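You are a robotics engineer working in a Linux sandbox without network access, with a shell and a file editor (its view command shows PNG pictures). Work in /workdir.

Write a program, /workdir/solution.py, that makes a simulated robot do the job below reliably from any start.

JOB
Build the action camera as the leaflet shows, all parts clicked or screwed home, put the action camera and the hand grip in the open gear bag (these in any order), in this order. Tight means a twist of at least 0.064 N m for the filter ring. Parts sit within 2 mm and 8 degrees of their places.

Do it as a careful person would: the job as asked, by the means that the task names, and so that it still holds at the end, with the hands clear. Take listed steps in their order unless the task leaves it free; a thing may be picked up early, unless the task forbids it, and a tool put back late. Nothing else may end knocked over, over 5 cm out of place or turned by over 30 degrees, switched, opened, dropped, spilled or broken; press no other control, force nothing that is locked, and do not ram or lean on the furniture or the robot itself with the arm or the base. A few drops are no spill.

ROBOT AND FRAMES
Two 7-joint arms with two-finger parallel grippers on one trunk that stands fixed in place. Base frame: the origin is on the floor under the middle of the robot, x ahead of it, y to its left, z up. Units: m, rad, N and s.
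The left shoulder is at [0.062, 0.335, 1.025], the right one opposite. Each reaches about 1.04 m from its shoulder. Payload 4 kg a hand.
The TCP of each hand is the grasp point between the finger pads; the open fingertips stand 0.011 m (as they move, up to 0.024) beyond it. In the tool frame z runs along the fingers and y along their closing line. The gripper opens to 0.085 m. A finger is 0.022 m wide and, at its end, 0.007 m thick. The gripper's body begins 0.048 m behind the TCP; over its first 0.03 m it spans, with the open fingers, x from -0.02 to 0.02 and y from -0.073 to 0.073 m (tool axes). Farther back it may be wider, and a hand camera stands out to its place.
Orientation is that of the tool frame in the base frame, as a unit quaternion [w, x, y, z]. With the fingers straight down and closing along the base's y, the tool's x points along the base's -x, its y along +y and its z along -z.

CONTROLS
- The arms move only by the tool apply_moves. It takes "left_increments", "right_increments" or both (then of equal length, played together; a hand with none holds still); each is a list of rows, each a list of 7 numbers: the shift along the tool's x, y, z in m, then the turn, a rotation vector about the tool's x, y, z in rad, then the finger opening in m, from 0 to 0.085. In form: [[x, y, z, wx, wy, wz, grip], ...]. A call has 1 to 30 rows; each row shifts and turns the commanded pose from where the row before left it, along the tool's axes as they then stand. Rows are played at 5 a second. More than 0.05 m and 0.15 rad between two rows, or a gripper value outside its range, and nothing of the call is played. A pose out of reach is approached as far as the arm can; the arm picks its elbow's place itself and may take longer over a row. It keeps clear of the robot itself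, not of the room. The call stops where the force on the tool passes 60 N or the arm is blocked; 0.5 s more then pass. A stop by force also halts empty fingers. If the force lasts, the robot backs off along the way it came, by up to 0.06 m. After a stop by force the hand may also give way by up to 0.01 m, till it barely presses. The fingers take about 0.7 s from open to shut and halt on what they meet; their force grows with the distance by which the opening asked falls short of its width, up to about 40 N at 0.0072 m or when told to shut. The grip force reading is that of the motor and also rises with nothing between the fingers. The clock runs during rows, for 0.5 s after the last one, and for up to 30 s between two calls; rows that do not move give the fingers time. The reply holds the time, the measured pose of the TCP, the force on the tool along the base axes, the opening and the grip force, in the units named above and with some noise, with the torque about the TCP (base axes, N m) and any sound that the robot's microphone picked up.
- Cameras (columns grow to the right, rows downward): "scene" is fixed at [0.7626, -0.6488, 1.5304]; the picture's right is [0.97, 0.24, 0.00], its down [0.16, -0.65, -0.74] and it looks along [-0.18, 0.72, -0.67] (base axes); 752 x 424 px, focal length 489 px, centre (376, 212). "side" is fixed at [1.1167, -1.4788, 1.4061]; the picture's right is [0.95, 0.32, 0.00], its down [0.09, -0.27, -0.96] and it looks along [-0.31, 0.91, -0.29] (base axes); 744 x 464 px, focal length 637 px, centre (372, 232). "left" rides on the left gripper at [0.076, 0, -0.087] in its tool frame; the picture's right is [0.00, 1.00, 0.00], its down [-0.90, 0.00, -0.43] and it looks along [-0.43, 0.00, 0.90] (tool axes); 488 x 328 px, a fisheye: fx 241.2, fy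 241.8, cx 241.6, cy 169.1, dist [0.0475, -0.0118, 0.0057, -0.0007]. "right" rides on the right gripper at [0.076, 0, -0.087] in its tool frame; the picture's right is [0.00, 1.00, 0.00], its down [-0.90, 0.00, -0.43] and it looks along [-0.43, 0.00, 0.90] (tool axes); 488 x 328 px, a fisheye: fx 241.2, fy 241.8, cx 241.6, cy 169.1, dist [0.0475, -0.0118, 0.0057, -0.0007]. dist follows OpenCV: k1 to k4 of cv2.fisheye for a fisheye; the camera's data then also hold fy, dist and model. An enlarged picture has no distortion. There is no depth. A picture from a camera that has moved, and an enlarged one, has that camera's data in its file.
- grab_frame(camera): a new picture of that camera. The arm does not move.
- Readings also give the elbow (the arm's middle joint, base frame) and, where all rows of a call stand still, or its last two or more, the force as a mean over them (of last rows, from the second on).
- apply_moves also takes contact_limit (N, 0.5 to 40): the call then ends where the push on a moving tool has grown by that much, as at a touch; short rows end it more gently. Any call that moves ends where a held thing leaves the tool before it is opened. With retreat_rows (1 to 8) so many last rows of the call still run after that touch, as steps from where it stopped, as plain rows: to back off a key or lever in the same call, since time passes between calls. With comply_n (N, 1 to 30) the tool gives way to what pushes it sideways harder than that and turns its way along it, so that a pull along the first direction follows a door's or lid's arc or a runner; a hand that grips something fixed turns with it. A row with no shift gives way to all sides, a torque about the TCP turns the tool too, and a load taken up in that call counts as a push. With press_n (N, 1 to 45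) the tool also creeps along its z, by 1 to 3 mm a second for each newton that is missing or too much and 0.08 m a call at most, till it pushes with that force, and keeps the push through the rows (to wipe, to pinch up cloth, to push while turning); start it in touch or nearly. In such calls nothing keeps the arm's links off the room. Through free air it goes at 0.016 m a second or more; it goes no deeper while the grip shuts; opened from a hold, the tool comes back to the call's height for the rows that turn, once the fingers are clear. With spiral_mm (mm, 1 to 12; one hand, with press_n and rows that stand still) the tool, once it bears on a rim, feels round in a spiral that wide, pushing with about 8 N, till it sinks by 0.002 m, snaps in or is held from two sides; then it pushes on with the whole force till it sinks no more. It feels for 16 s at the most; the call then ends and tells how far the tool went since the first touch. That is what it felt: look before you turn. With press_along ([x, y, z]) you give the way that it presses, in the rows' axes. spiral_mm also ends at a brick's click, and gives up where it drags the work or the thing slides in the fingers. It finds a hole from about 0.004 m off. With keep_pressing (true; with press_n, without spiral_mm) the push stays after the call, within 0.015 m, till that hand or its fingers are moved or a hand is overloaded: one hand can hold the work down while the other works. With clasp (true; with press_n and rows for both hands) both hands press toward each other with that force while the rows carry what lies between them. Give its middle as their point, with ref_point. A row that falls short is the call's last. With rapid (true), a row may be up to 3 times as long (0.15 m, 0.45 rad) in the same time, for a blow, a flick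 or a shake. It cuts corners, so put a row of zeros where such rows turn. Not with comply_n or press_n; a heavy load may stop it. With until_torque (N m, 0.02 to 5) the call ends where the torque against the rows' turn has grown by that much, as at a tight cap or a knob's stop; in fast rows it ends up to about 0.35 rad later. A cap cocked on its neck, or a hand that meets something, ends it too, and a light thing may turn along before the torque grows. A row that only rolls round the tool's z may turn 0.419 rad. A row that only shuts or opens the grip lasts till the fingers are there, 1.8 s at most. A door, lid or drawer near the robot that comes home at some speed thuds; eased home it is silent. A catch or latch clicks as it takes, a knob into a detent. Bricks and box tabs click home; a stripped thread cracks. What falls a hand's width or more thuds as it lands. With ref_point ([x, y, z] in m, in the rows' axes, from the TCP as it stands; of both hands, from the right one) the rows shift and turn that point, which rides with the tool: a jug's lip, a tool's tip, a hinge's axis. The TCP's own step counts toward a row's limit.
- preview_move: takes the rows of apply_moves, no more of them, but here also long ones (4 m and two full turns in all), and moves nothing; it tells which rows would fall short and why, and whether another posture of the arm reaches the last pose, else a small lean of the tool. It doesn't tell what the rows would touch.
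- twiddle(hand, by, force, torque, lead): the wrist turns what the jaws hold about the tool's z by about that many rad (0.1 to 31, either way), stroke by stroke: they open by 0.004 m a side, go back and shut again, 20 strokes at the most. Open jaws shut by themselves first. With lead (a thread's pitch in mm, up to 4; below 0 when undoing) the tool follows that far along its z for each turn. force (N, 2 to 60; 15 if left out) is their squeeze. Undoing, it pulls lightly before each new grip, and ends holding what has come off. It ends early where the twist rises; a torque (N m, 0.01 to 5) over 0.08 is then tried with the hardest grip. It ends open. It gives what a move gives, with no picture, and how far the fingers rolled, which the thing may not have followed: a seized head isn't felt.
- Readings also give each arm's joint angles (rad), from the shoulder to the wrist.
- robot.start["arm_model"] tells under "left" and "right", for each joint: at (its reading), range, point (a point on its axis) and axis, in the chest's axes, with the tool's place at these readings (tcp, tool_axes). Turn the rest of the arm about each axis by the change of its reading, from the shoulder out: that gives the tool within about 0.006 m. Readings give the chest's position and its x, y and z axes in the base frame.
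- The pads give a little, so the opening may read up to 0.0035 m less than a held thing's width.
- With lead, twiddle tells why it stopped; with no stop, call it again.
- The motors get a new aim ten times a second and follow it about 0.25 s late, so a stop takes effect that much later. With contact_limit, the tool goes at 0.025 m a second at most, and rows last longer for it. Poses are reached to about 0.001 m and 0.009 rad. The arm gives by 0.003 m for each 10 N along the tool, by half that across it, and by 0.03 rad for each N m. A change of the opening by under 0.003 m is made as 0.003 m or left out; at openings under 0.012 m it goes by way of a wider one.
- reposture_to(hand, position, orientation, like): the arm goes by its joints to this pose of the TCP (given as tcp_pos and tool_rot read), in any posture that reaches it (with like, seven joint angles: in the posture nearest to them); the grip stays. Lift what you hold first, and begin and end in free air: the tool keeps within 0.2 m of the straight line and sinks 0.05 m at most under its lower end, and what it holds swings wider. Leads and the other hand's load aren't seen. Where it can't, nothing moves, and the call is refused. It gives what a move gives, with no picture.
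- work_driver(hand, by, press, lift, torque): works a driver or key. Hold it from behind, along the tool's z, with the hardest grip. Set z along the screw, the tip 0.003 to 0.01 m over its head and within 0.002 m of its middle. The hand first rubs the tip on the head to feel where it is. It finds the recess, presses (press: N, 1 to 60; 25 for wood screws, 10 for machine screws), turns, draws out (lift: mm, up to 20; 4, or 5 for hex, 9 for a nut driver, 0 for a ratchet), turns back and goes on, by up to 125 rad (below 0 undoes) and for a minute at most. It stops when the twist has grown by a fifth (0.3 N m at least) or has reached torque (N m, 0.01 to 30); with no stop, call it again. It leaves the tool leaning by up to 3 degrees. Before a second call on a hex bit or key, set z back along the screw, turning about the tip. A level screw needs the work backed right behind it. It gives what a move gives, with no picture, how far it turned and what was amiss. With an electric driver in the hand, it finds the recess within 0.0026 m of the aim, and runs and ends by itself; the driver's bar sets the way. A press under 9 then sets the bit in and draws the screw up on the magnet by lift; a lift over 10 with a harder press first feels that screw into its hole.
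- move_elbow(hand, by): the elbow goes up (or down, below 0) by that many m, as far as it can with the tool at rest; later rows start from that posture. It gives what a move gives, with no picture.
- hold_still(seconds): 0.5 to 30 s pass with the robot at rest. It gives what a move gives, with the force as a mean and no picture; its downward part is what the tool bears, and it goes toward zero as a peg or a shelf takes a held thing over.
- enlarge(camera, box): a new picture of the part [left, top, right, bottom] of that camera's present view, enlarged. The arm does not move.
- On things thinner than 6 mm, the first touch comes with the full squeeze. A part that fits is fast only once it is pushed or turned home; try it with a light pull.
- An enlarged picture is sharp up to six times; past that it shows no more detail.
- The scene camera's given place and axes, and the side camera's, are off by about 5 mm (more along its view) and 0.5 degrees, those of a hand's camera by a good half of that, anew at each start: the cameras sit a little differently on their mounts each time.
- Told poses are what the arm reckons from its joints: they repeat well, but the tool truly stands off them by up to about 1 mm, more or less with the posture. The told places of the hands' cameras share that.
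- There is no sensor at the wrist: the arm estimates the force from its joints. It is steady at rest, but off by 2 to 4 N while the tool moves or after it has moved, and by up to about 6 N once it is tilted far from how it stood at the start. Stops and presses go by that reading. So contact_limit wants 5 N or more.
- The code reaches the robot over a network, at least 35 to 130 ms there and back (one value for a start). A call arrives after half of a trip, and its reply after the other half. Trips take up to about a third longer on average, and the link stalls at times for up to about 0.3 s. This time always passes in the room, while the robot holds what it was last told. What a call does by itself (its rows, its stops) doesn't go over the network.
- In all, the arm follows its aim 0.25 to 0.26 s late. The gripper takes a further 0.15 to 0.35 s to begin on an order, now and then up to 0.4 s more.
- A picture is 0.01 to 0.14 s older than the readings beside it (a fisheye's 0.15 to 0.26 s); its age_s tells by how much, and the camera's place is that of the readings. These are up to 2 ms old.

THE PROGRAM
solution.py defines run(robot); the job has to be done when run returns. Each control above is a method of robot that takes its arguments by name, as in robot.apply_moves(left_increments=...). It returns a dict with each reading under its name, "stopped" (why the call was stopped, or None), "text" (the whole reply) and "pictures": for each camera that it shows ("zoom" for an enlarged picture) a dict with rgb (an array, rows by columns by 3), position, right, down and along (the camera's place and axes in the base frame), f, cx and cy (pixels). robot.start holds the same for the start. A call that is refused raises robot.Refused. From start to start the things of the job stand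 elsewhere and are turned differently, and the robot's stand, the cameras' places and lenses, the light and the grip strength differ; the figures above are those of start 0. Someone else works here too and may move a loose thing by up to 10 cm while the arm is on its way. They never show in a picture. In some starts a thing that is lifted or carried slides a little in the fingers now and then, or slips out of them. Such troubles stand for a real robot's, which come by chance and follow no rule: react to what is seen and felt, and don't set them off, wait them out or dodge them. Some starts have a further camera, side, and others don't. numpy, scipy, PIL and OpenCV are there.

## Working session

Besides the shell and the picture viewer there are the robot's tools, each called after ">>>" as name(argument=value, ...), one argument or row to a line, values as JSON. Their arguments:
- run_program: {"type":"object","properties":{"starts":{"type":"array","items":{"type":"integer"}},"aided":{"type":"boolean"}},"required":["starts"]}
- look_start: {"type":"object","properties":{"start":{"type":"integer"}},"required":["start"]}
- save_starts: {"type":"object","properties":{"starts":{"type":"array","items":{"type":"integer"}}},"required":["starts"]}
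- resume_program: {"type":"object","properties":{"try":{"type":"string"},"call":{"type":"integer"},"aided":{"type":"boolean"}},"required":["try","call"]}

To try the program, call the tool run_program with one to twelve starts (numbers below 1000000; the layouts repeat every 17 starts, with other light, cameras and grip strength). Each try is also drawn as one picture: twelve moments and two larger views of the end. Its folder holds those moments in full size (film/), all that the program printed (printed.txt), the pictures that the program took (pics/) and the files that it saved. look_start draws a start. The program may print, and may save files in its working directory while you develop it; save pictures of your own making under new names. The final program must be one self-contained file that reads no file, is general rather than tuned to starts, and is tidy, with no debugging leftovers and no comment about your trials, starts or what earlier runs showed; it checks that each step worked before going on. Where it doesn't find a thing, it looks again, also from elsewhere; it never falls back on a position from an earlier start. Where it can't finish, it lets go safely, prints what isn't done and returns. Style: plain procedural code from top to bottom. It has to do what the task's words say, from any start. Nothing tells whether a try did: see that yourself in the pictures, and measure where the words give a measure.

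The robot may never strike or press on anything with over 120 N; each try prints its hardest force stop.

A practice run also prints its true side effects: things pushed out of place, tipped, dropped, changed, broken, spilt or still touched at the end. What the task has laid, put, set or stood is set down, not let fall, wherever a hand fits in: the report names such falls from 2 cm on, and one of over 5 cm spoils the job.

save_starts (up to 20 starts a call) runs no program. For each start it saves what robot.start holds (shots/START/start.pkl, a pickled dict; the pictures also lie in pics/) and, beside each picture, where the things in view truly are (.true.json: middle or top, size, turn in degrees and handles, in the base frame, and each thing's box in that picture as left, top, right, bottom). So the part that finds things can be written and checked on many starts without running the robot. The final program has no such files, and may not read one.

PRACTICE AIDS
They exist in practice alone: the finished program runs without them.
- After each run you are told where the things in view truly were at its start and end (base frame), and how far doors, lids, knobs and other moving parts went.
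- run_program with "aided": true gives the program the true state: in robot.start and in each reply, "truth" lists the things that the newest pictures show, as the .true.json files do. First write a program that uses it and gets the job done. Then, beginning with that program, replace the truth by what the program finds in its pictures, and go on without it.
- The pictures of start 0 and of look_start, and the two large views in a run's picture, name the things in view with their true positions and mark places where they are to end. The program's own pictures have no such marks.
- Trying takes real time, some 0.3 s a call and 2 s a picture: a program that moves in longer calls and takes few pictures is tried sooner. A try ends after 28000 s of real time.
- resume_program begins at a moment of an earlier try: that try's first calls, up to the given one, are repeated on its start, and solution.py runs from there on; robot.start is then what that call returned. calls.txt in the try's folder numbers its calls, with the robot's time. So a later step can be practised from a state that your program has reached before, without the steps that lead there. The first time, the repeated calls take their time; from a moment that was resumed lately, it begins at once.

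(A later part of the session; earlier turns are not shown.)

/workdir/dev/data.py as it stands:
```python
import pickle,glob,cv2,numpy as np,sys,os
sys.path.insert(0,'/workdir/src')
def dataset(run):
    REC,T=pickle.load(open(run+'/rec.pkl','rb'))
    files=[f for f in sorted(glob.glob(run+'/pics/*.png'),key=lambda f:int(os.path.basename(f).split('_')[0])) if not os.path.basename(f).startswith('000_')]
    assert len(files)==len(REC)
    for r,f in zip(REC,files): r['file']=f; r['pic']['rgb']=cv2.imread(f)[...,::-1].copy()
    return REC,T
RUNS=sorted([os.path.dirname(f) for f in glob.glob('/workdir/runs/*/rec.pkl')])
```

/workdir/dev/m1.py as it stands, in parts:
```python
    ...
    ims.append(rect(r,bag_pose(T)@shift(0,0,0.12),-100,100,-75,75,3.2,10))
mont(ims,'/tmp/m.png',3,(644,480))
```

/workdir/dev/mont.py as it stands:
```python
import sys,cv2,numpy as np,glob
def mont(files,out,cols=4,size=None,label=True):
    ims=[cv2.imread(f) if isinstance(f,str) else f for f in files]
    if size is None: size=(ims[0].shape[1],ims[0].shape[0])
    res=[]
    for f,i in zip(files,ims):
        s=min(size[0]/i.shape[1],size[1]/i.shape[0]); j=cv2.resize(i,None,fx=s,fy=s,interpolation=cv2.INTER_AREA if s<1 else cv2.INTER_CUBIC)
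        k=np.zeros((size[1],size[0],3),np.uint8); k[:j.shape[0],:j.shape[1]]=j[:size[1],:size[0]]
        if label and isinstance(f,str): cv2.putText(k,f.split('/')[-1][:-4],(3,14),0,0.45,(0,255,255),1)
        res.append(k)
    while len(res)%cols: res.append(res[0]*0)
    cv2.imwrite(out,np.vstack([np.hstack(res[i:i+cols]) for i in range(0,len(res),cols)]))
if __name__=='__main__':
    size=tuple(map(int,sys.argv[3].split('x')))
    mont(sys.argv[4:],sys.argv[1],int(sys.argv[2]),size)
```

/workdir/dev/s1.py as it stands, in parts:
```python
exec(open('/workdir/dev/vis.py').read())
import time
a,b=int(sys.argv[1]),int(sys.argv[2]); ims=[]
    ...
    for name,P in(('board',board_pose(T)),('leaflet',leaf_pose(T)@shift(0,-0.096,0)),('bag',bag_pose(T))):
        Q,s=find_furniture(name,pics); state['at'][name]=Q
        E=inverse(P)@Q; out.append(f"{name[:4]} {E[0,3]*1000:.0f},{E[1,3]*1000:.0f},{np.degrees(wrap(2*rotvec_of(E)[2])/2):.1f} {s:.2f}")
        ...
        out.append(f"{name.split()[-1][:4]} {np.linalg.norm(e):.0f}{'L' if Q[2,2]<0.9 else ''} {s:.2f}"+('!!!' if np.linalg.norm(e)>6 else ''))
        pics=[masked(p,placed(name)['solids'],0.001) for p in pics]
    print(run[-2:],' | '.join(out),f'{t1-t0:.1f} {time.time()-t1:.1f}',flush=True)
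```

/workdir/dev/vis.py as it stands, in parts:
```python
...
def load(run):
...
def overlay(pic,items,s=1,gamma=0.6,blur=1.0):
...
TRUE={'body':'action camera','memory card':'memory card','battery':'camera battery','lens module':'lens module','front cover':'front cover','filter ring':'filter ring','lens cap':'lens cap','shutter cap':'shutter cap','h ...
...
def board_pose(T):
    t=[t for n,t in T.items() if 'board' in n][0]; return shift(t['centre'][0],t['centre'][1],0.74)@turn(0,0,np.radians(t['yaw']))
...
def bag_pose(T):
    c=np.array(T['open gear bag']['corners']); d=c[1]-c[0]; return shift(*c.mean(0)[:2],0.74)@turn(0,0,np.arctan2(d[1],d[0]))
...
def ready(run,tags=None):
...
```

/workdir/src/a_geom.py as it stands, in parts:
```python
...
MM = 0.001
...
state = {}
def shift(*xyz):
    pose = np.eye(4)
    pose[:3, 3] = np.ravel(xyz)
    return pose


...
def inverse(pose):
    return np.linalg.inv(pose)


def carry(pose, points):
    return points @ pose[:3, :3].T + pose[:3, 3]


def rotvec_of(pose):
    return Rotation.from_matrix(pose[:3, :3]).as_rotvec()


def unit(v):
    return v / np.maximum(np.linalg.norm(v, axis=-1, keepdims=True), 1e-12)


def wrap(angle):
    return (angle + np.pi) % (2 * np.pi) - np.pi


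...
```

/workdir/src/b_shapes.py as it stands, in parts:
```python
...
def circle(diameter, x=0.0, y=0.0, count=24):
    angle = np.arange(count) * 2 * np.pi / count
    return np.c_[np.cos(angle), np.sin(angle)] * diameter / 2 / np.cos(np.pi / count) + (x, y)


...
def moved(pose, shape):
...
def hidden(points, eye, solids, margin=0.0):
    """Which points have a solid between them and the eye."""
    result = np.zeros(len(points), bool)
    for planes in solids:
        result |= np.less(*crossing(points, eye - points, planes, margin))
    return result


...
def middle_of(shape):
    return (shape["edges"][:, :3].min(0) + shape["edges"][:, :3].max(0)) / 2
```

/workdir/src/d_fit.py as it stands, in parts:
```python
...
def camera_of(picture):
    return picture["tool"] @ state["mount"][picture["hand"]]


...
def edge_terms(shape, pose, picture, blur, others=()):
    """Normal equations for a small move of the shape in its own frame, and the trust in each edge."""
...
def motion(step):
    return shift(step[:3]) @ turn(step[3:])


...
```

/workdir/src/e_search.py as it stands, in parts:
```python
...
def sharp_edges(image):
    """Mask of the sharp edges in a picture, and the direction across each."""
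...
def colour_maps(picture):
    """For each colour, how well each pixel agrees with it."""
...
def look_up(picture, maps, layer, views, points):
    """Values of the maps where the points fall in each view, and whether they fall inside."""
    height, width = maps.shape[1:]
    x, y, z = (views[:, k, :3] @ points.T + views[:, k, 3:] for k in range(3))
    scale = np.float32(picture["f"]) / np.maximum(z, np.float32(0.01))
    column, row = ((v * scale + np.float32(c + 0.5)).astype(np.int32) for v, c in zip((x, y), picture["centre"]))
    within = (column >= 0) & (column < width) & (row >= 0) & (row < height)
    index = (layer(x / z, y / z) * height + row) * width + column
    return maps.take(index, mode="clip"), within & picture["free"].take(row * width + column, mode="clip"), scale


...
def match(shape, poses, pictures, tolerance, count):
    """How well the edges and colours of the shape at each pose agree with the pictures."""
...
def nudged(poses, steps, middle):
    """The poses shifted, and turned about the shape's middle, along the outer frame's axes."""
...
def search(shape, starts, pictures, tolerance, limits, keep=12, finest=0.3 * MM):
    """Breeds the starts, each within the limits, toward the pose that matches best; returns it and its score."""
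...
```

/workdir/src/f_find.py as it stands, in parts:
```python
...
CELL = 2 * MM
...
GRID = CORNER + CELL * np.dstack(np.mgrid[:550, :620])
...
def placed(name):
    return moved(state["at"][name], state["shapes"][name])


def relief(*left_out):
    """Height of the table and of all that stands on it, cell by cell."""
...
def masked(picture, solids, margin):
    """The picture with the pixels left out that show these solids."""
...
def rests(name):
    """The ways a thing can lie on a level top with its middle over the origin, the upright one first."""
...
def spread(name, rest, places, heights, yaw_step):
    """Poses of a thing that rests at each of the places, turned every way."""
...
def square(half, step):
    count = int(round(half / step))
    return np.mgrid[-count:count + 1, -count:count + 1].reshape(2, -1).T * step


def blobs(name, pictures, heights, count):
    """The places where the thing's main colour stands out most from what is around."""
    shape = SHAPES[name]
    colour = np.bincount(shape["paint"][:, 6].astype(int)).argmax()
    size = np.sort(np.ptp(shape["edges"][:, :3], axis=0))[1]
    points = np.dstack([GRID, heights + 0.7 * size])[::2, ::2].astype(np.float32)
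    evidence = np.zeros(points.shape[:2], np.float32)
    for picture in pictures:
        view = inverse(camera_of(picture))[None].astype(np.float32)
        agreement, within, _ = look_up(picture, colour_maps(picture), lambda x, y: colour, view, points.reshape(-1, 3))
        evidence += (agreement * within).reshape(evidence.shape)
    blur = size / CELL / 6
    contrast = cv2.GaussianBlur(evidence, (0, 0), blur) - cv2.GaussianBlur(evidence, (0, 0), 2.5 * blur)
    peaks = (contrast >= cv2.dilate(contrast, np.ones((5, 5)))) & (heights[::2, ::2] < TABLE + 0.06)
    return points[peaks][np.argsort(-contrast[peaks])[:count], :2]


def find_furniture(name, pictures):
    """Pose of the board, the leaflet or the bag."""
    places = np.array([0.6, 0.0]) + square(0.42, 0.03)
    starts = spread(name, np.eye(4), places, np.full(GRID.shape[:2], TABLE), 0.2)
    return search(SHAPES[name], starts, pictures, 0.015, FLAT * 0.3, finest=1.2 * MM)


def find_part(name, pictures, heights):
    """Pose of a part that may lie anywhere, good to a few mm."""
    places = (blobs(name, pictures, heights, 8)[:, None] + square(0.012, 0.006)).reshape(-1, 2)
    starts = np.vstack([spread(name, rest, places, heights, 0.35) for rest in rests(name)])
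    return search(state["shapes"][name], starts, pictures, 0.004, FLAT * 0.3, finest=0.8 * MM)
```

```bash
cd /workdir; cat > dev/s2.py <<'E'
exec(open('/workdir/dev/vis.py').read())
ims=[]
for run in [RUNS[i] for i in(0,5,9,11)]:
    pics,T=ready(run,'tile'); P=bag_pose(T)
    print([[round(match(SHAPES['bag'],P[None],[p],tol,300)[0],2) for p in pics] for tol in(0.015,0.005,0.002)])
    p=pics[1]; ims.append(overlay(p,[(SHAPES['bag'],P)],blur=2))
    m,_=sharp_edges(p['image']); cm=colour_maps(p); L=list(COLOURS)
    ims.append((255*np.dstack([np.maximum(0.5*cm[L.index('pale')],m),np.maximum(m,0.4*cm[L.index('grey')]),np.maximum(cm[L.index('orange')],m)])).astype('uint8'))
mont(ims,'/tmp/m.png',4)
E
python3 dev/s2.py
```

```text
[[np.float64(0.05), np.float64(0.43), np.float64(0.0), np.float64(0.0)], [np.float64(0.05), np.float64(0.41), np.float64(0.0), np.float64(0.0)], [np.float64(0.04), np.float64(0.35), np.float64(0.0), np.float64(0.0)]]
[[np.float64(0.07), np.float64(0.43), np.float64(0.0), np.float64(0.14)], [np.float64(0.07), np.float64(0.39), np.float64(0.0), np.float64(0.04)], [np.float64(0.06), np.float64(0.31), np.float64(0.0), np.float64(-0.02)]]
[[np.float64(0.09), np.float64(0.43), np.float64(0.0), np.float64(0.01)], [np.float64(0.09), np.float64(0.4), np.float64(0.0), np.float64(0.01)], [np.float64(0.07), np.float64(0.33), np.float64(0.0), np.float64(0.0)]]
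[[np.float64(0.0), np.float64(0.43), np.float64(0.0), np.float64(0.0)], [np.float64(0.0), np.float64(0.4), np.float64(0.0), np.float64(0.0)], [np.float64(0.0), np.float64(0.33), np.float64(0.0), np.float64(0.0)]]
```

View /tmp/m.png

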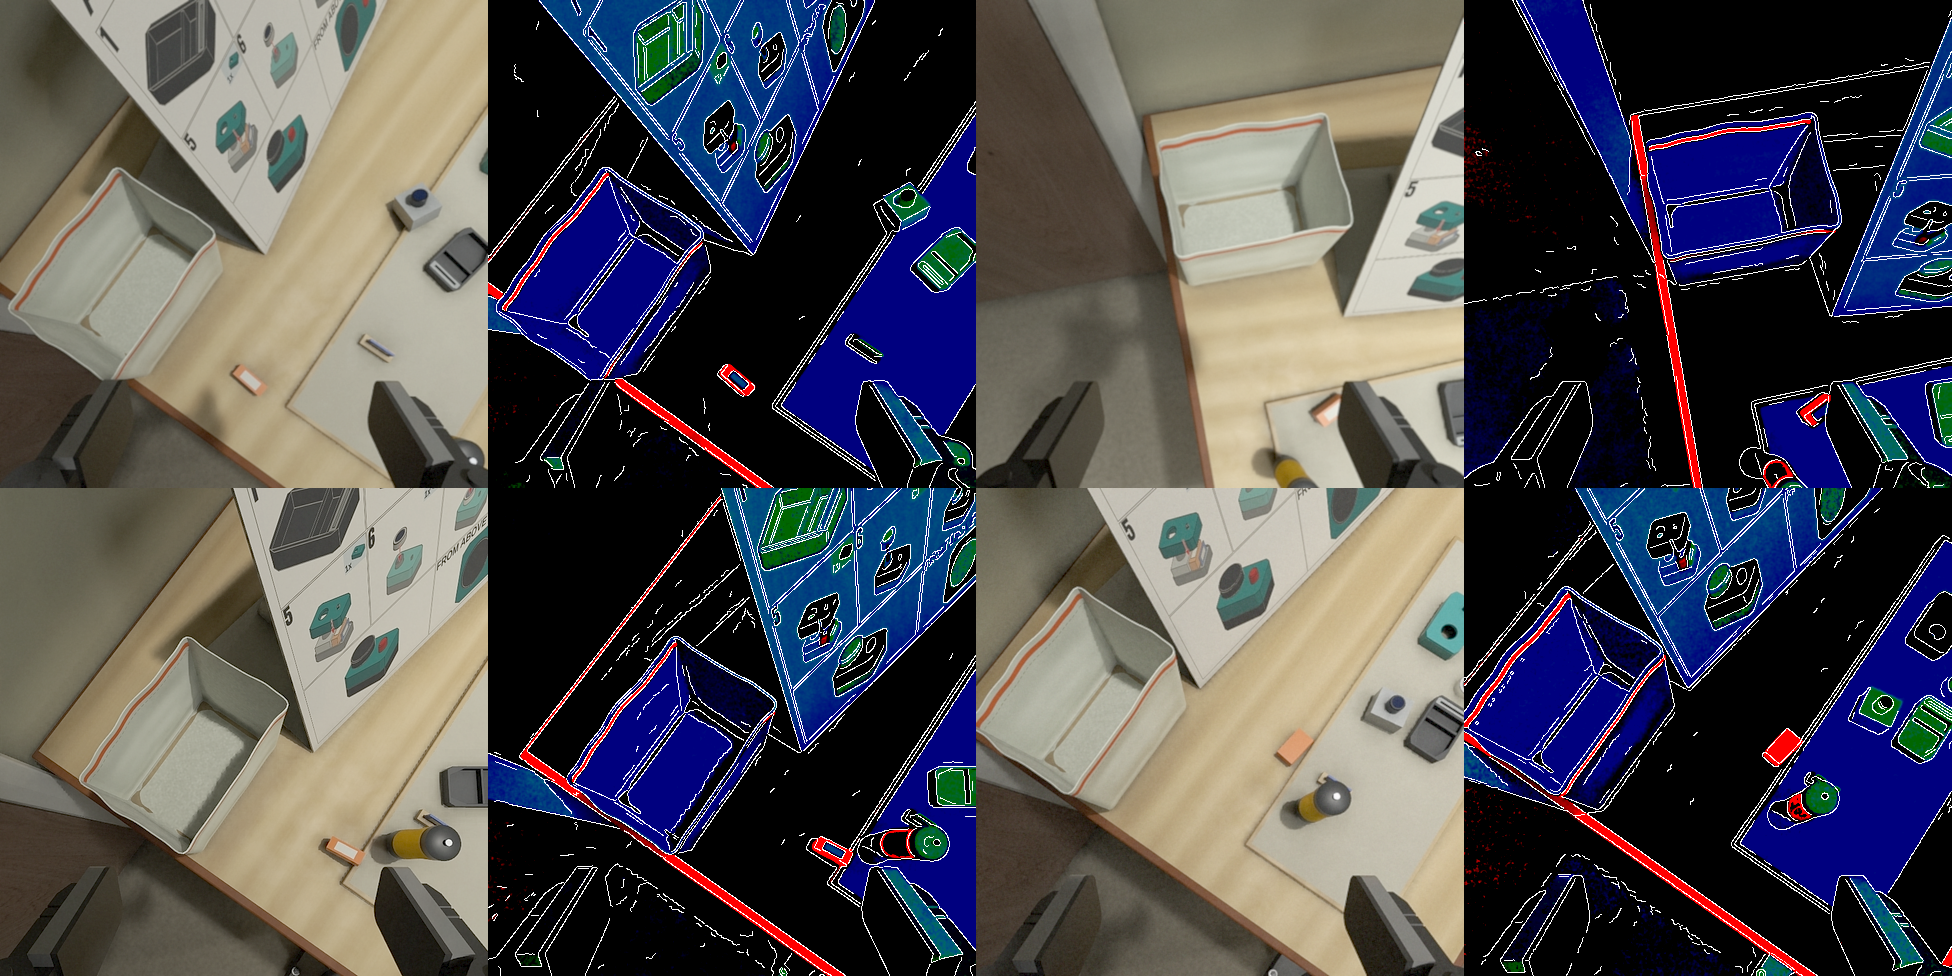

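```bash
cd /workdir; python3 - <<'E'
s=open('dev/s1.py').read()
s=s.replace("Q,s=find_furniture(name,pics);","Q,s=find_furniture(name,pics if name=='board' else [masked(p,placed('board')['solids'],0.002) for p in pics]);")
open('dev/s1.py','w').write(s)
s=open('src/e_search.py').read()
s=s.replace('''    scale = np.float32(picture["f"]) / np.maximum(z, np.float32(0.01))
''','''    z = np.maximum(z, np.float32(0.01))
    scale = np.float32(picture["f"]) / z
''')
open('src/e_search.py','w').write(s)
E
cat > dev/par.sh <<'E'
(python3 $1 0 9 $2 $3 > /tmp/a.txt 2>&1 &  python3 $1 9 17 $2 $3 > /tmp/b.txt 2>&1; wait); cat /tmp/a.txt /tmp/b.txt
E
export OMP_NUM_THREADS=1 OPENBLAS_NUM_THREADS=1; bash dev/par.sh dev/s1.py
```

```text
17 boar -1,1,-0.0 1.21 | leaf 2,-2,-0.2 0.51 | bag 1,2,-0.7 0.34 | grip 2 0.72 | cove 1 0.49 | body 1 1.19 | batt 1 0.67 | modu 9 0.16!!! | ring 0 1.02 | card 0 0.37 | cap 1 1.09 | cap 1 1.51 5.0 4.6
18 boar 0,2,-0.0 1.09 | leaf 3,-1,0.3 0.71 | bag -1,2,-0.4 0.37 | grip 2 0.60 | cove 1 0.93 | body 1 1.18 | batt 1L 0.93 | modu 6 0.32 | ring 1 1.20 | card 0 0.45 | cap 2 1.10 | cap 1 1.09 4.9 4.4
19 boar 1,2,0.2 0.90 | leaf 3,-0,0.6 0.83 | bag 0,1,-0.5 0.40 | grip 2 0.76 | cove 1 0.59 | body 1 0.96 | batt 1 0.73 | modu 1 1.34 | ring 90 -0.09!!! | card 1 0.43 | cap 729 0.05!!! | cap 1 1.25 4.9 4.1
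20 boar -1,1,0.3 1.33 | leaf 1,-1,-0.6 0.47 | bag 0,1,-0.0 0.37 | grip 2 0.34 | cove 1 0.60 | body 1 1.16 | batt 2 1.10 | modu 1 1.51 | ring 707 -0.02!!! | card 1 0.60 | cap 1 1.05 | cap 1 1.58 4.9 4.4
21 boar 1,1,-0.2 1.22 | leaf 1,-2,-0.2 0.69 | bag 1,2,-0.9 0.40 | grip 2 0.66 | cove 0 0.79 | body 1 1.25 | batt 1 1.28 | modu 1 0.99 | ring 0 1.24 | card 1 0.59 | cap 2 0.85 | cap 1 1.17 6.1 4.6
22 boar 0,-0,-0.2 0.78 | leaf 1,1,-0.2 1.07 | bag 0,2,-0.4 0.36 | grip 2 0.33 | cove 1 1.14 | body 1 0.94 | batt 2 0.92 | modu 7 0.22!!! | ring 0 0.57 | card 2 0.38 | cap 1 0.57 | cap 1 0.98 4.9 4.6
23 boar 1,1,-0.2 1.11 | leaf 2,-2,-0.1 0.46 | bag 1,1,0.2 0.39 | grip 2 1.11 | cove 2 0.53 | body 1 0.84 | batt 7 0.49!!! | modu 1 1.10 | ring 411 -0.09!!! | card 0 0.58 | cap 2 0.59 | cap 1 1.14 5.2 4.6
24 boar 1,3,-0.0 0.79 | leaf 1,0,0.2 1.05 | bag 0,3,-0.2 0.34 | grip 2L 0.43 | cove 1 0.94 | body 2 0.80 | batt 2 0.73 | modu 1 0.68 | ring 2 0.83 | card 2 0.35 | cap 1 0.56 | cap 2 1.02 4.8 4.2
25 boar 1,1,0.1 1.29 | leaf 12,-0,-0.3 0.21 | bag 2,2,-0.9 0.39 | grip 2 0.95 | cove 1 0.52 | body 1 0.92 | batt 1 1.54 | modu 6 0.41 | ring 113 0.09!!! | card 0 0.68 | cap 1 0.59 | cap 1 1.22 4.8 4.4
26 boar 1,0,-0.0 1.03 | leaf 3,-2,0.8 0.68 | bag 1,2,-1.0 0.39 | grip 2 1.05 | cove 1 0.85 | body 1 1.46 | batt 4 0.76 | modu 1 0.98 | ring 1 1.15 | card 1 0.45 | cap 1 0.92 | cap 1 1.14 4.6 5.2
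27 boar 1,2,0.2 0.88 | leaf 1,0,0.2 0.81 | bag 1,3,-0.2 0.32 | grip 2 0.68 | cove 1 1.08 | body 1 0.99 | batt 1 0.69 | modu 1 1.22 | ring 1 1.59 | card 1 0.40 | cap 2 1.11 | cap 1 1.87 5.0 5.0
28 boar 2,2,-0.1 1.35 | leaf 2,-1,-0.2 0.40 | bag 1,1,0.4 0.29 | grip 2 0.62 | cove 2 0.79 | body 1 1.11 | batt 1L 1.14 | modu 1 0.66 | ring 99 0.04!!! | card 1 0.32 | cap 2 0.64 | cap 177L 0.41!!! 4.9 4.4
29 boar 0,1,-0.0 1.16 | leaf 1,-3,-0.4 0.53 | bag 1,1,-0.3 0.40 | grip 2 0.60 | cove 1 0.64 | body 0 0.91 | batt 1 0.82 | modu 1 0.58 | ring 0 1.89 | card 0 0.52 | cap 0 0.88 | cap 1 1.24 5.1 4.8
30 boar 1,0,0.1 1.13 | leaf 2,-3,-0.1 0.63 | bag 2,-0,-0.7 0.37 | grip 2 0.87 | cove 2 0.58 | body 2 1.05 | batt 2 1.23 | modu 2 1.05 | ring 1 1.04 | card 1 0.52 | cap 2 0.97 | cap 2 1.20 5.8 4.5
31 boar 0,3,0.0 1.28 | leaf 2,1,-0.0 0.36 | bag -0,2,-0.2 0.34 | grip 2 0.97 | cove 1 0.54 | body 1 0.93 | batt 1 0.74 | modu 2 0.66 | ring 72 -0.01!!! | card 2 0.42 | cap 478 0.11!!! | cap 1 1.99 5.1 5.3
32 boar -0,1,-0.1 0.97 | leaf 3,1,0.7 0.52 | bag 1,2,0.0 0.38 | grip 2 0.86 | cove 0 0.73 | body 1 0.99 | batt 1 0.87 | modu 1 0.59 | ring 0 0.99 | card 2 0.51 | cap 0 0.58 | cap 1 1.02 4.8 4.6
33 boar 2,2,0.1 1.30 | leaf 2,-2,-0.5 0.53 | bag 1,1,0.0 0.36 | grip 2 0.42 | cove 2 0.71 | body 1 1.28 | batt 372L 0.24!!! | modu 1 0.66 | ring 709 -0.01!!! | card 1 0.53 | cap 2 0.94 | cap 2 0.90 5.9 5.2
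```

```bash
cd /workdir; python3 - <<'E'
s=open('src/f_find.py').read()
a=s.index("def blobs"); b=s.index("def find_furniture")
s=s[:a]+'''def blobs(colour, size, pictures, heights, count):
    """The places where a patch of this colour and size stands out most from what is around."""
    points = np.dstack([GRID, heights + 0.6 * size])[::2, ::2].astype(np.float32)
    evidence = np.zeros(points.shape[:2], np.float32)
    for picture in pictures:
        view = inverse(camera_of(picture))[None].astype(np.float32)
        agreement, within, _ = look_up(picture, colour_maps(picture), lambda x, y: colour, view, points.reshape(-1, 3))
        evidence += (agreement * within).reshape(evidence.shape)
    smooth = cv2.GaussianBlur(evidence, (0, 0), size / CELL / 6)
    xx, xy, yy = (cv2.Sobel(smooth, -1, 2 - k, k) for k in range(3))
    contrast = -(xx + yy) - 0.7 * np.hypot(xx - yy, 2 * xy)
    peaks = (contrast >= cv2.dilate(contrast, np.ones((5, 5)))) & (heights[::2, ::2] < TABLE + 0.06)
    return points[peaks][np.argsort(-contrast[peaks])[:count], :2]


'''+s[b:]
s=s.replace('''    places = (blobs(name, pictures, heights, 8)[:, None] + square(0.012, 0.006)).reshape(-1, 2)
''','''    size = np.sort(np.ptp(SHAPES[name]["edges"][:, :3], axis=0))[1]
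    shares = np.bincount(SHAPES[name]["paint"][:, 6].astype(int)) / len(SHAPES[name]["paint"])
    peaks = np.vstack([blobs(colour, size, pictures, heights, 7) for colour in np.flatnonzero(shares > 0.12)])
    places = (peaks[:, None] + square(0.012, 0.006)).reshape(-1, 2)
''')
open('src/f_find.py','w').write(s)
s=open('dev/s1.py').read()
s=s.replace("        pics=[masked(p,placed(name)['solids'],0.001) for p in pics]","        if s>0.25: pics=[masked(p,placed(name)['solids'],0.001) for p in pics]")
open('dev/s1.py','w').write(s)
E
python3 -c "
exec(open('/workdir/dev/vis.py').read())
for n,s in SHAPES.items(): print(n,len(s['edges']),len(s['paint']),{list(COLOURS)[i]:round(v/len(s['paint']),2) for i,v in enumerate(np.bincount(s['paint'][:,6].astype(int)).tolist()) if v})
"
export OMP_NUM_THREADS=1 OPENBLAS_NUM_THREADS=1; bash dev/par.sh dev/s1.py | cut -d'|' -f4-
```

```text
body 509 448 {'dark': 0.94, 'grey': 0.06}
memory card 356 252 {'blue': 0.56, 'pale': 0.44}
battery 252 250 {'white': 0.08, 'orange': 0.92}
lens module 412 267 {'dark': 0.14, 'grey': 0.83, 'blue': 0.03}
front cover 368 503 {'dark': 0.03, 'teal': 0.97}
filter ring 384 266 {'white': 0.82, 'blue': 0.18}
lens cap 312 210 {'dark': 1.0}
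shutter cap 240 74 {'red': 1.0}
hand grip 1584 554 {'dark': 0.39, 'white': 0.03, 'yellow': 0.58}
holder 154 70 {'wood': 1.0}
board 372 297 {'pale': 0.7, 'wood': 0.3}
leaflet 414 411 {'dark': 0.05, 'teal': 0.24, 'pale': 0.71}
bag 464 462 {'orange': 0.11, 'pale': 0.89}
 grip 2 0.73 | cove 1 0.49 | body 1 1.19 | batt 1 0.67 | modu 3 0.26 | ring 1 1.01 | card 0 0.37 | cap 1 1.09 | cap 1 1.51 4.8 4.7
 grip 2 0.60 | cove 1 0.92 | body 1 1.18 | batt 1L 0.94 | modu 6 0.32 | ring 1 1.20 | card 0 0.45 | cap 2 1.11 | cap 1 1.08 7.3 5.1
 grip 2 0.76 | cove 1 0.58 | body 1 0.96 | batt 1 0.73 | modu 1 1.33 | ring 1 0.54 | card 1 0.43 | cap 1 1.44 | cap 1 1.25 4.8 4.8
 grip 2 0.35 | cove 1 0.60 | body 1 1.17 | batt 2 1.10 | modu 1 1.52 | ring 1 1.15 | card 1 0.60 | cap 1 1.05 | cap 1 1.58 4.8 5.4
 grip 2 0.65 | cove 0 0.79 | body 1 1.25 | batt 1 1.28 | modu 1 0.99 | ring 1 1.24 | card 1 0.59 | cap 2 0.85 | cap 1 1.17 4.8 4.7
 grip 2 0.33 | cove 0 1.15 | body 1 0.94 | batt 2 0.92 | modu 7 0.22!!! | ring 1 0.57 | card 2 0.38 | cap 1 0.58 | cap 1 0.98 4.9 5.5
 grip 2 1.12 | cove 2 0.53 | body 1 0.84 | batt 7 0.49!!! | modu 1 1.10 | ring 1 1.02 | card 1 0.58 | cap 2 0.58 | cap 1 1.14 4.8 5.2
 grip 1L 0.31 | cove 1 0.94 | body 2 0.80 | batt 2 0.72 | modu 1 0.68 | ring 1 0.83 | card 3 0.34 | cap 2 0.56 | cap 2 1.02 5.8 5.8
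 grip 2 0.94 | cove 1 0.52 | body 1 0.92 | batt 1 1.53 | modu 6 0.41 | ring 1 1.12 | card 0 0.67 | cap 1 0.59 | cap 1 1.23 5.1 4.9
 grip 2 1.05 | cove 1 0.84 | body 1 1.46 | batt 4 0.74 | modu 1 0.97 | ring 2 1.15 | card 1 0.45 | cap 1 0.92 | cap 1 1.13 5.4 5.4
 grip 2 0.67 | cove 1 1.08 | body 1 0.99 | batt 1 0.69 | modu 1 1.23 | ring 1 1.58 | card 1 0.41 | cap 2 1.11 | cap 1 1.87 5.8 4.9
 grip 2 0.62 | cove 2 0.79 | body 1 1.11 | batt 1L 1.14 | modu 1 0.66 | ring 0 0.75 | card 1 0.32 | cap 2 0.64 | cap 1 0.55 5.8 4.6
 grip 2 0.60 | cove 1 0.63 | body 0 0.92 | batt 1 0.82 | modu 1 0.58 | ring 0 1.89 | card 1 0.52 | cap 0 0.88 | cap 1 1.24 5.0 5.4
 grip 2 0.87 | cove 2 0.57 | body 2 1.05 | batt 2 1.23 | modu 2 1.05 | ring 1 1.04 | card 1 0.52 | cap 2 0.97 | cap 2 1.20 5.6 5.5
 grip 2 0.97 | cove 1 0.54 | body 1 0.93 | batt 1 0.74 | modu 2 0.66 | ring 1 1.09 | card 2 0.42 | cap 1 1.16 | cap 1 1.99 5.6 5.8
 grip 2 0.86 | cove 0 0.73 | body 1 0.99 | batt 1 0.87 | modu 1 0.59 | ring 0 0.99 | card 2 0.51 | cap 0 0.58 | cap 1 1.02 5.2 4.9
 grip 2 0.43 | cove 2 0.71 | body 1 1.28 | batt 1 0.75 | modu 1 0.66 | ring 1 1.10 | card 1 0.53 | cap 2 0.94 | cap 2 0.89 6.5 5.3
```

```bash
cd /workdir; cat >> src/d_fit.py <<'E'


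def refine(shape, pose, picture, doubt, others=(), expected=None):
    """The pose fitted to the picture's edges, and the share of its edges that show there.
    doubt tells how far it may be from the expected pose, along and about the base axes."""
    expected = pose if expected is None else expected
    for blur in (2, 1.5, 1.5, 1, 1, 1):
        normal, pull, trust = edge_terms(shape, pose, picture, blur, others)
        axes = np.kron(np.eye(2), pose[:3, :3]) / doubt[:, None]
        off = np.r_[pose[:3, 3] - expected[:3, 3], rotvec_of(pose @ inverse(expected))] / doubt
        pose = pose @ motion(np.linalg.solve(normal + axes.T @ axes, pull - axes.T @ off))
    return pose, trust.sum() / max(len(trust), 25)


def colour_share(shape, pose, picture, others=()):
    """How much of the shape's paint shows in the picture, of what should be in sight."""
    camera, paint = camera_of(picture), moved(pose, shape)["paint"]
    paint = paint[(unit(camera[:3, 3] - paint[:, :3]) * paint[:, 3:6]).sum(1) > 0.2]
    paint = paint[~hidden(paint[:, :3], camera[:3, 3], [*moved(pose, shape)["solids"], *others], -0.15 * MM)]
    agreement, within, _ = look_up(picture, colour_maps(picture), lambda x, y: paint[:, 6].astype(int),
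                                   inverse(camera)[None], paint[:, :3])
    return (agreement * within).sum() / max(within.sum(), 5)
E
cat > dev/s3.py <<'E'
exec(open('/workdir/dev/vis.py').read())
import time
a,b=int(sys.argv[1]),int(sys.argv[2]); OUT=[]
rng=np.random.default_rng(1)
DZ=0.0
for run in RUNS[a:b]:
    pics,T=ready(run,('far','near','face')); state['at']={'board':board_pose(T)}; heights=relief()
    for p in pics:
        name=[n for n,v in TRUE.items() if p['tag'].endswith(v)][0]; t=T[TRUE[name]]; shape=state['shapes'][name]; t0=time.time()
        places=np.array(t['centre'][:2])+rng.normal(size=2)*0.003+square(0.009,0.003)
        starts=np.vstack([spread(name,r,places,heights,0.2) for r in rests(name)])
        A,sa=search(shape,starts,[p],0.002,FLAT*0.3,keep=8)
        starts=np.vstack([shift(0,0,0.004)@spread(name,r,places[::4],0*heights+TABLE,0.3) for r in rests(name)])
        starts=np.vstack([nudged(starts,np.tile([0,0,0,*l,0],(len(starts),1)),middle_of(shape)) for l in circle(0.56,count=8)])
        B,sb=search(shape,starts,[p],0.003,np.array([.02,.02,.004,.25,.25,.5]))
        A2,qa=refine(shape,A,p,np.array([.002,.002,.0003,.004,.004,.1])); B2,qb=refine(shape,B,p,np.array([.002,.002,.001,.1,.1,.1]))
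        F,qf=refine(shape,A2,p,np.array([.002,.002,.003,.004,.004,.1]))
        m=middle_of(SHAPES[name]); m[2]=t['size'][2]/2
        OUT.append(dict(run=run[-2:],hand=p['hand'],tag=p['tag'][:4],name=name,tilt=t['tilt'],sa=sa,sb=sb,qa=qa,qb=qb,ca=colour_share(shape,A2,p),cb=colour_share(shape,B2,p),ea=(carry(A2,m)-t['centre'])*1000,eb=(carry(B2,m)-t['centre'])*1000,
            ta=np.degrees(np.arccos(A2[2,2])),tb=np.degrees(np.arccos(B2[2,2])),yaw=np.degrees(wrap(SAME.get(name,1)*(np.arctan2(A2[1,0],A2[0,0])-np.radians(t['yaw'])))/SAME.get(name,1)),dz=(F[2,3]-A[2,3])*1000,time=time.time()-t0,A=A2,B=B2,file=p['file']))
pickle.dump(OUT,open(f'/tmp/s3_{a}.pkl','wb'))
E
export OMP_NUM_THREADS=1 OPENBLAS_NUM_THREADS=1; time bash dev/par.sh dev/s3.py
cat > dev/s3r.py <<'E'
import pickle,numpy as np
np.set_printoptions(precision=2,suppress=True,linewidth=200)
O=pickle.load(open('/tmp/s3_0.pkl','rb'))+pickle.load(open('/tmp/s3_9.pkl','rb'))
for n in dict.fromkeys(o['name'] for o in O):
    L=[o for o in O if o['name']==n and o['tilt'] in(0,1,90)]; g=lambda k:np.array([o[k] for o in L]); P=lambda v:np.percentile(v,[0,10,50,100])
    print(n,len(L),'sa',P(g('sa')),'sb-sa',P(g('sb')-g('sa')),'qa',P(g('qa')),'ca',P(g('ca')),'\n    exy',P(np.linalg.norm(g('ea')[:,:2],axis=1)),'yaw',P(abs(g('yaw'))),'dz',g('dz').mean().round(2),g('dz').std().round(2),'t',g('time').mean().round(1))
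for o in O:
    if o['tilt'] not in(0,1) or np.linalg.norm(o['ea'][:2])>2 or o['sb']>o['sa']: print(o['run'],o['tag'],o['name'],o['tilt'],'|',*[f"{k} {o[k]:.2f}" for k in('sa','sb','qa','qb','ca','cb','ta','tb')],o['ea'].round(1),o['eb'].round(1))
E
python3 dev/s3r.py
```

```text
memory card 66 sa [-0.09  0.22  0.27  0.37] sb-sa [-0.09 -0.03 -0.01  0.08] qa [0.13 0.74 0.87 0.95] ca [0.02 0.37 0.65 1.  ] 
    exy [ 0.1   0.25  0.6  24.48] yaw [ 0.02  0.02  0.15 61.49] dz 0.53 0.72 t 0.6
battery 30 sa [0.34 0.49 0.57 0.64] sb-sa [-0.1  -0.05 -0.    0.09] qa [0.57 0.82 0.94 0.99] ca [0.79 0.84 0.92 1.  ] 
    exy [0.04 0.35 0.61 1.93] yaw [ 0.01  0.05  0.29 84.6 ] dz 0.63 0.34 t 0.6
lens module 26 sa [0.36 0.39 0.45 0.55] sb-sa [-0.25 -0.14 -0.05 -0.01] qa [0.77 0.79 0.86 0.93] ca [0.41 0.56 0.76 0.98] 
    exy [0.23 0.35 0.7  2.01] yaw [0.01 0.1  0.2  0.45] dz 0.35 0.51 t 0.6
hand grip 34 sa [0.11 0.22 0.3  0.35] sb-sa [-0.22 -0.14 -0.03  0.09] qa [0.51 0.59 0.63 0.76] ca [0.65 0.72 0.75 0.97] 
    exy [0.12 0.38 0.62 2.37] yaw [  3.8    9.9   70.   177.73] dz 0.43 0.61 t 0.6
body 34 sa [0.34 0.47 0.52 0.59] sb-sa [-0.14 -0.08 -0.04  0.01] qa [0.76 0.83 0.87 0.96] ca [0.53 0.69 0.86 0.98] 
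    exy [0.06 0.32 0.75 1.71] yaw [0.01 0.07 0.32 0.94] dz 0.39 0.44 t 0.6
front cover 34 sa [0.35 0.38 0.43 0.52] sb-sa [-0.12 -0.07 -0.02  0.1 ] qa [0.7  0.74 0.8  0.92] ca [0.84 0.85 0.89 0.9 ] 
    exy [0.13 0.22 0.72 1.75] yaw [0.02 0.04 0.19 0.64] dz 0.48 0.45 t 0.6
filter ring 34 sa [0.49 0.51 0.55 0.64] sb-sa [-0.07 -0.05 -0.03  0.04] qa [0.71 0.77 0.84 0.91] ca [0.43 0.51 0.71 0.93] 
    exy [0.02 0.23 0.61 1.41] yaw [  3.76  10.78  56.19 161.38] dz 0.11 0.62 t 0.5
lens cap 34 sa [0.4  0.43 0.52 0.6 ] sb-sa [-0.09 -0.05 -0.05  0.03] qa [0.61 0.64 0.78 0.97] ca [0.55 0.89 0.95 1.  ] 
    exy [0.14 0.26 0.68 1.92] yaw [  2.8   27.49  51.69 145.21] dz 0.48 0.47 t 0.4
shutter cap 34 sa [0.56 0.64 0.68 0.73] sb-sa [-0.1  -0.06 -0.03  0.01] qa [0.68 0.74 0.84 0.96] ca [0.75 0.91 0.99 1.  ] 
    exy [0.07 0.22 0.66 2.1 ] yaw [  8.55  21.1  125.55 177.31] dz 0.28 0.48 t 0.4
17 far  lens module 20 | sa 0.03 sb 0.43 qa 0.17 qb 0.78 ca 0.79 cb 0.75 ta 0.02 tb 20.15 [ 3.6  5.5 -8. ] [-0.1 -0.1 -0.1]
17 near lens module 20 | sa 0.12 sb 0.45 qa 0.34 qb 0.90 ca 0.62 cb 0.88 ta 0.11 tb 19.88 [ 1.6  3.7 -8. ] [-0.6 -0.3 -0.5]
17 far  front cover 0 | sa 0.38 sb 0.45 qa 0.91 qb 0.90 ca 0.89 cb 0.89 ta 0.05 tb 2.82 [-0.8  0.4  0.1] [-0.5  0.3 -1.4]
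17 near front cover 0 | sa 0.35 sb 0.41 qa 0.70 qb 0.74 ca 0.89 cb 0.89 ta 0.26 tb 0.83 [-0.4 -0.6 -0.5] [-0.5 -0.5 -0.9]
17 far  shutter cap 0 | sa 0.66 sb 0.67 qa 0.77 qb 0.88 ca 1.00 cb 1.00 ta 0.02 tb 3.06 [-0.8  0.6  0.5] [-0.8  0.9 -1.1]
18 far  battery 90 | sa 0.42 sb 0.44 qa 0.71 qb 0.73 ca 1.00 cb 1.00 ta 90.02 tb 100.44 [0.1 0.5 0.6] [-1.1  0.8  2.4]
18 near battery 90 | sa 0.39 sb 0.39 qa 0.58 qb 0.61 ca 0.99 cb 0.80 ta 90.05 tb 88.05 [-0.1  0.5  0.5] [0.6 0.5 2.7]
18 far  lens module 17 | sa 0.04 sb 0.46 qa 0.19 qb 0.87 ca 0.72 cb 0.78 ta 0.03 tb 17.36 [ 3.1  6.1 -6. ] [-0.1  0.3  0.9]
18 near lens module 17 | sa 0.06 sb 0.49 qa 0.25 qb 0.90 ca 0.54 cb 0.63 ta 0.03 tb 17.35 [ 0.2  5.7 -6. ] [-0.2  1.2  0.1]
18 far  filter ring 0 | sa 0.53 sb 0.57 qa 0.78 qb 0.89 ca 0.82 cb 0.82 ta 0.03 tb 6.98 [ 0.  -0.2 -0.2] [ 0.2  0.5 -1.9]
19 near hand grip 0 | sa 0.25 sb 0.28 qa 0.62 qb 0.63 ca 0.75 cb 0.75 ta 0.23 tb 0.18 [-0.1 -0.4  0.7] [ 0.2 -0.7  1.7]
19 far  front cover 0 | sa 0.44 sb 0.48 qa 0.80 qb 0.75 ca 0.89 cb 0.89 ta 0.16 tb 2.57 [ 0.9 -0.1  0.2] [ 0.3 -0.7 -2.1]
19 far  shutter cap 0 | sa 0.68 sb 0.68 qa 0.96 qb 0.85 ca 1.00 cb 1.00 ta 0.01 tb 10.26 [0.9 0.5 0.5] [ 0.7 -0.5 -0.7]
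20 far  memory card 0 | sa 0.29 sb 0.29 qa 0.87 qb 0.87 ca 0.96 cb 0.79 ta 0.18 tb 0.51 [ 0.1 -0.1  0.1] [-0.  -0.4 -0.7]
20 near hand grip 0 | sa 0.27 sb 0.28 qa 0.64 qb 0.65 ca 0.76 cb 0.76 ta 0.14 tb 0.03 [-0.7 -1.3  0.7] [-0.2 -1.7  2. ]
20 far  shutter cap 0 | sa 0.70 sb 0.71 qa 0.88 qb 0.94 ca 1.00 cb 1.00 ta 0.02 tb 3.37 [-0.3  0.2  0.5] [-0.7  0.3 -0.8]
21 face memory card 0 | sa 0.23 sb 0.26 qa 0.89 qb 0.43 ca 0.38 cb 0.73 ta 0.06 tb 30.41 [-0.1 -0.5  0.1] [  1.6 -12.6  -9.1]
21 near battery 0 | sa 0.63 sb 0.63 qa 0.94 qb 0.95 ca 0.92 cb 0.92 ta 0.03 tb 0.11 [-0.1  1.2  0.1] [-0.1  1.1  0.3]
21 near lens module 0 | sa 0.41 sb 0.36 qa 0.85 qb 0.85 ca 0.41 cb 0.41 ta 0.05 tb 0.09 [-1.3  1.5  0.2] [-1.3  1.5  0.2]
21 far  front cover 0 | sa 0.38 sb 0.41 qa 0.91 qb 0.91 ca 0.90 cb 0.90 ta 0.03 tb 0.68 [-0.4  1.4  0.1] [-0.5  1.4  0.1]
21 far  shutter cap 0 | sa 0.69 sb 0.65 qa 0.85 qb 0.87 ca 0.90 cb 0.89 ta 0.01 tb 0.72 [-1.5  1.4  0.5] [-1.5  1.  -0.2]
22 face memory card 0 | sa 0.21 sb 0.23 qa 0.91 qb 0.42 ca 0.40 cb 0.70 ta 0.04 tb 28.01 [ 0.1  0.4 -0. ] [ 0.3 -6.7 -1.7]
22 far  lens module 20 | sa 0.09 sb 0.44 qa 0.23 qb 0.81 ca 0.77 cb 0.77 ta 0.10 tb 19.69 [-2.4  1.3 -6. ] [ 0.4 -0.6  0.7]
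22 near lens module 20 | sa 0.01 sb 0.46 qa 0.19 qb 0.83 ca 0.64 cb 0.62 ta 0.01 tb 19.65 [-6.5  0.9 -6. ] [-0.1 -0.1 -0.2]
22 far  front cover 0 | sa 0.38 sb 0.41 qa 0.72 qb 0.77 ca 0.88 cb 0.89 ta 0.18 tb 1.31 [-0.   0.4  0.1] [0.  0.3 0.3]
23 far  memory card 0 | sa 0.32 sb 0.32 qa 0.83 qb 0.84 ca 0.99 cb 0.98 ta 0.15 tb 0.96 [ 0.6  0.2 -0. ] [ 0.1 -0.1 -2.1]
23 far  battery 21 | sa 0.20 sb 0.48 qa 0.28 qb 0.91 ca 0.90 cb 0.95 ta 0.04 tb 20.62 [-3.6  5.1 -6.1] [0.1 0.5 0.6]
23 near battery 21 | sa 0.11 sb 0.59 qa 0.28 qb 0.93 ca 0.88 cb 0.95 ta 0.03 tb 20.45 [-1.4  2.6 -5.9] [0.1 1.1 0.1]
23 near front cover 0 | sa 0.49 sb 0.50 qa 0.91 qb 0.85 ca 0.89 cb 0.90 ta 0.05 tb 2.44 [-0.8  0.4 -0. ] [-1.7  0.3 -1.9]
24 near battery 0 | sa 0.54 sb 0.55 qa 0.88 qb 0.90 ca 0.84 cb 0.84 ta 0.16 tb 0.53 [-0.1 -0.9  0.1] [ 0.1 -0.7  0.6]
24 far  hand grip 90 | sa 0.21 sb 0.30 qa 0.54 qb 0.59 ca 0.78 cb 0.79 ta 89.68 tb 88.37 [ 0.4  1.  -0. ] [0.7 2.2 1.3]
24 near hand grip 90 | sa 0.24 sb 0.29 qa 0.51 qb 0.56 ca 0.80 cb 0.82 ta 89.80 tb 88.15 [0.5 0.7 0.1] [1.  1.8 1.6]
24 far  front cover 0 | sa 0.37 sb 0.44 qa 0.90 qb 0.87 ca 0.89 cb 0.90 ta 0.03 tb 1.00 [-0.2  0.3  0.1] [-0.2  0.5 -1.3]
25 far  battery 0 | sa 0.53 sb 0.54 qa 0.94 qb 0.80 ca 0.86 cb 0.74 ta 0.07 tb 12.62 [-0.  -0.   0.2] [-2.5  2.7 -3.8]
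25 far  lens module 23 | sa 0.00 sb 0.40 qa 0.21 qb 0.79 ca 0.58 cb 0.82 ta 0.02 tb 23.10 [-4.9 -3.  -6. ] [-0.4 -0.2 -0.8]
25 near lens module 23 | sa 0.03 sb 0.40 qa 0.19 qb 0.77 ca 0.69 cb 0.82 ta 0.03 tb 23.32 [-5. -3. -6.] [-0.1 -0.5 -0.1]
25 far  front cover 0 | sa 0.42 sb 0.44 qa 0.80 qb 0.84 ca 0.85 cb 0.85 ta 0.11 tb 0.76 [ 0.5 -0.4  0.2] [ 0.6 -0.5  0.5]
25 near front cover 0 | sa 0.43 sb 0.43 qa 0.74 qb 0.73 ca 0.90 cb 0.90 ta 0.14 tb 2.05 [ 0.5 -0.   0.3] [ 0.   0.2 -1.1]
26 far  memory card 0 | sa 0.31 sb 0.32 qa 0.84 qb 0.52 ca 0.99 cb 0.99 ta 0.05 tb 4.04 [-0.3 -0.4 -0. ] [-2.4 -0.9 -8.5]
26 face memory card 0 | sa -0.04 sb 0.05 qa 0.13 qb 0.20 ca 0.09 cb 0.27 ta 0.01 tb 24.19 [-0.1 24.5 -0. ] [ 5.4 -8.4 -8.4]
26 far  battery 15 | sa 0.25 sb 0.59 qa 0.35 qb 0.92 ca 0.89 cb 0.94 ta 0.07 tb 14.59 [ 0.4  2.6 -3.9] [ 0.2 -0.2  1.1]
26 near battery 15 | sa 0.31 sb 0.59 qa 0.46 qb 0.94 ca 0.85 cb 0.86 ta 0.01 tb 14.67 [ 0.6  4.2 -3.9] [0.7 1.  0.9]
26 far  front cover 0 | sa 0.41 sb 0.41 qa 0.80 qb 0.79 ca 0.88 cb 0.88 ta 0.06 tb 1.41 [-0.2  0.1  0.3] [-0.   0.1  0.7]
27 far  memory card 0 | sa 0.33 sb 0.35 qa 0.80 qb 0.67 ca 1.00 cb 1.00 ta 0.15 tb 3.59 [-0.2  0.2  0.1] [ 0.7  0.2 -0.4]
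27 near memory card 0 | sa 0.21 sb 0.27 qa 0.87 qb 0.51 ca 0.29 cb 0.74 ta 0.05 tb 26.09 [0.5 1.4 0. ] [-1.  -6.7 -4.5]
27 far  battery 0 | sa 0.52 sb 0.58 qa 0.95 qb 0.97 ca 0.82 cb 0.85 ta 0.26 tb 1.29 [0.1 0.5 0. ] [0.2 0.3 0.8]
27 near battery 0 | sa 0.50 sb 0.52 qa 0.91 qb 0.96 ca 0.79 cb 0.79 ta 0.04 tb 0.19 [0.8 0.2 0.3] [1.  0.3 0.9]
27 far  hand grip 0 | sa 0.12 sb 0.13 qa 0.71 qb 0.75 ca 0.97 cb 0.97 ta 0.02 tb 0.23 [-0.3 -0.4  0.5] [-0.1 -0.3  1.4]
27 far  front cover 0 | sa 0.41 sb 0.45 qa 0.78 qb 0.88 ca 0.90 cb 0.90 ta 0.10 tb 2.23 [-0.2  0.2  0.4] [-1.   0.3 -2.3]
27 far  lens cap 0 | sa 0.51 sb 0.54 qa 0.92 qb 0.92 ca 0.96 cb 0.96 ta 0.02 tb 1.79 [-0.  -1.1  0.1] [ 0.  -1.2 -0.1]
28 near memory card 0 | sa 0.24 sb 0.27 qa 0.85 qb 0.43 ca 0.65 cb 0.67 ta 0.21 tb 25.25 [ 0.4 -0.5  0.2] [-8.8  4.6 -9.2]
28 face memory card 0 | sa -0.09 sb -0.01 qa 0.22 qb 0.21 ca 0.02 cb 0.14 ta 90.00 tb 24.14 [-8.7  2.4 -5.2] [ 1.4  5.9 -7.8]
28 far  battery 90 | sa 0.34 sb 0.43 qa 0.57 qb 0.57 ca 1.00 cb 1.00 ta 89.99 tb 79.49 [-1.5 -0.9  0.6] [-1.2 -1.3  2.9]
28 near battery 90 | sa 0.54 sb 0.53 qa 0.83 qb 0.80 ca 0.80 cb 0.81 ta 89.99 tb 90.06 [-0.3  1.6  0.7] [-0.3  1.8  1.2]
29 far  memory card 0 | sa 0.26 sb 0.32 qa 0.70 qb 0.73 ca 0.82 cb 0.82 ta 0.20 tb 1.12 [-0.3 -0.4 -0. ] [-0.3 -0.5 -0.7]
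29 near memory card 0 | sa 0.33 sb 0.33 qa 0.78 qb 0.71 ca 1.00 cb 1.00 ta 0.08 tb 8.77 [ 0.3 -0.2  0.1] [ 3.   2.7 -5.4]
29 far  front cover 0 | sa 0.37 sb 0.44 qa 0.92 qb 0.91 ca 0.90 cb 0.90 ta 0.02 tb 2.50 [-0.2  0.7  0.2] [ 0.   0.7 -0.4]
30 far  battery 0 | sa 0.59 sb 0.60 qa 0.87 qb 0.95 ca 0.91 cb 0.91 ta 0.09 tb 3.85 [-0.7 -1.8  0.2] [-1.3 -2.2  0.5]
30 near battery 0 | sa 0.52 sb 0.52 qa 0.86 qb 0.88 ca 0.89 cb 0.90 ta 0.03 tb 0.08 [-0.3 -1.3  0.2] [-0.2 -1.5  0.6]
31 near battery 0 | sa 0.53 sb 0.53 qa 0.92 qb 0.96 ca 0.92 cb 0.93 ta 0.08 tb 0.13 [0.4 0.6 0.2] [0.7 0.2 1.2]
31 far  body 0 | sa 0.48 sb 0.49 qa 0.89 qb 0.71 ca 0.98 cb 0.97 ta 0.07 tb 9.72 [ 0.4 -0.7  0.9] [ 0.1 -2.  -0.9]
32 near hand grip 0 | sa 0.26 sb 0.30 qa 0.62 qb 0.64 ca 0.76 cb 0.76 ta 0.43 tb 0.52 [2.3 0.4 0.7] [2.6 0.6 1.4]
32 near memory card 0 | sa 0.23 sb 0.25 qa 0.71 qb 0.59 ca 0.97 cb 1.00 ta 0.19 tb 24.44 [-0.1  0.4 -0. ] [-3.6 -3.9 -7.7]
32 far  battery 0 | sa 0.56 sb 0.60 qa 0.97 qb 0.99 ca 0.95 cb 0.95 ta 0.07 tb 0.22 [-0.4  0.3  0.2] [-0.4  0.4  0.7]
32 far  front cover 0 | sa 0.38 sb 0.48 qa 0.78 qb 0.86 ca 0.89 cb 0.90 ta 0.07 tb 3.47 [-0.7 -0.2  0.2] [-1.4 -1.2 -3.9]
32 near filter ring 0 | sa 0.49 sb 0.49 qa 0.81 qb 0.84 ca 0.43 cb 0.44 ta 0.06 tb 0.16 [-0.3  0.3 -0.2] [-0.3  0.6 -0.8]
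33 far  memory card 0 | sa 0.31 sb 0.32 qa 0.83 qb 0.70 ca 1.00 cb 0.38 ta 0.24 tb 10.15 [ 0.3 -0.1  0. ] [-1.7 -1.5 -8.3]
33 near memory card 0 | sa 0.25 sb 0.25 qa 0.82 qb 0.35 ca 0.54 cb 0.73 ta 0.18 tb 21.16 [ 0.5 -0.1  0.2] [-1.2  5.7 -1.2]
33 near battery 0 | sa 0.59 sb 0.61 qa 0.99 qb 0.99 ca 0.95 cb 0.95 ta 0.08 tb 0.23 [-0.5  0.3  0.1] [-0.5  0.4  0.4]
33 far  front cover 0 | sa 0.42 sb 0.42 qa 0.80 qb 0.87 ca 0.89 cb 0.89 ta 0.27 tb 2.08 [ 0.6 -0.6  0.1] [ 0.5 -0.8 -1.1]
real	1m52.595s
user	3m24.762s
sys	0m2.279s
```

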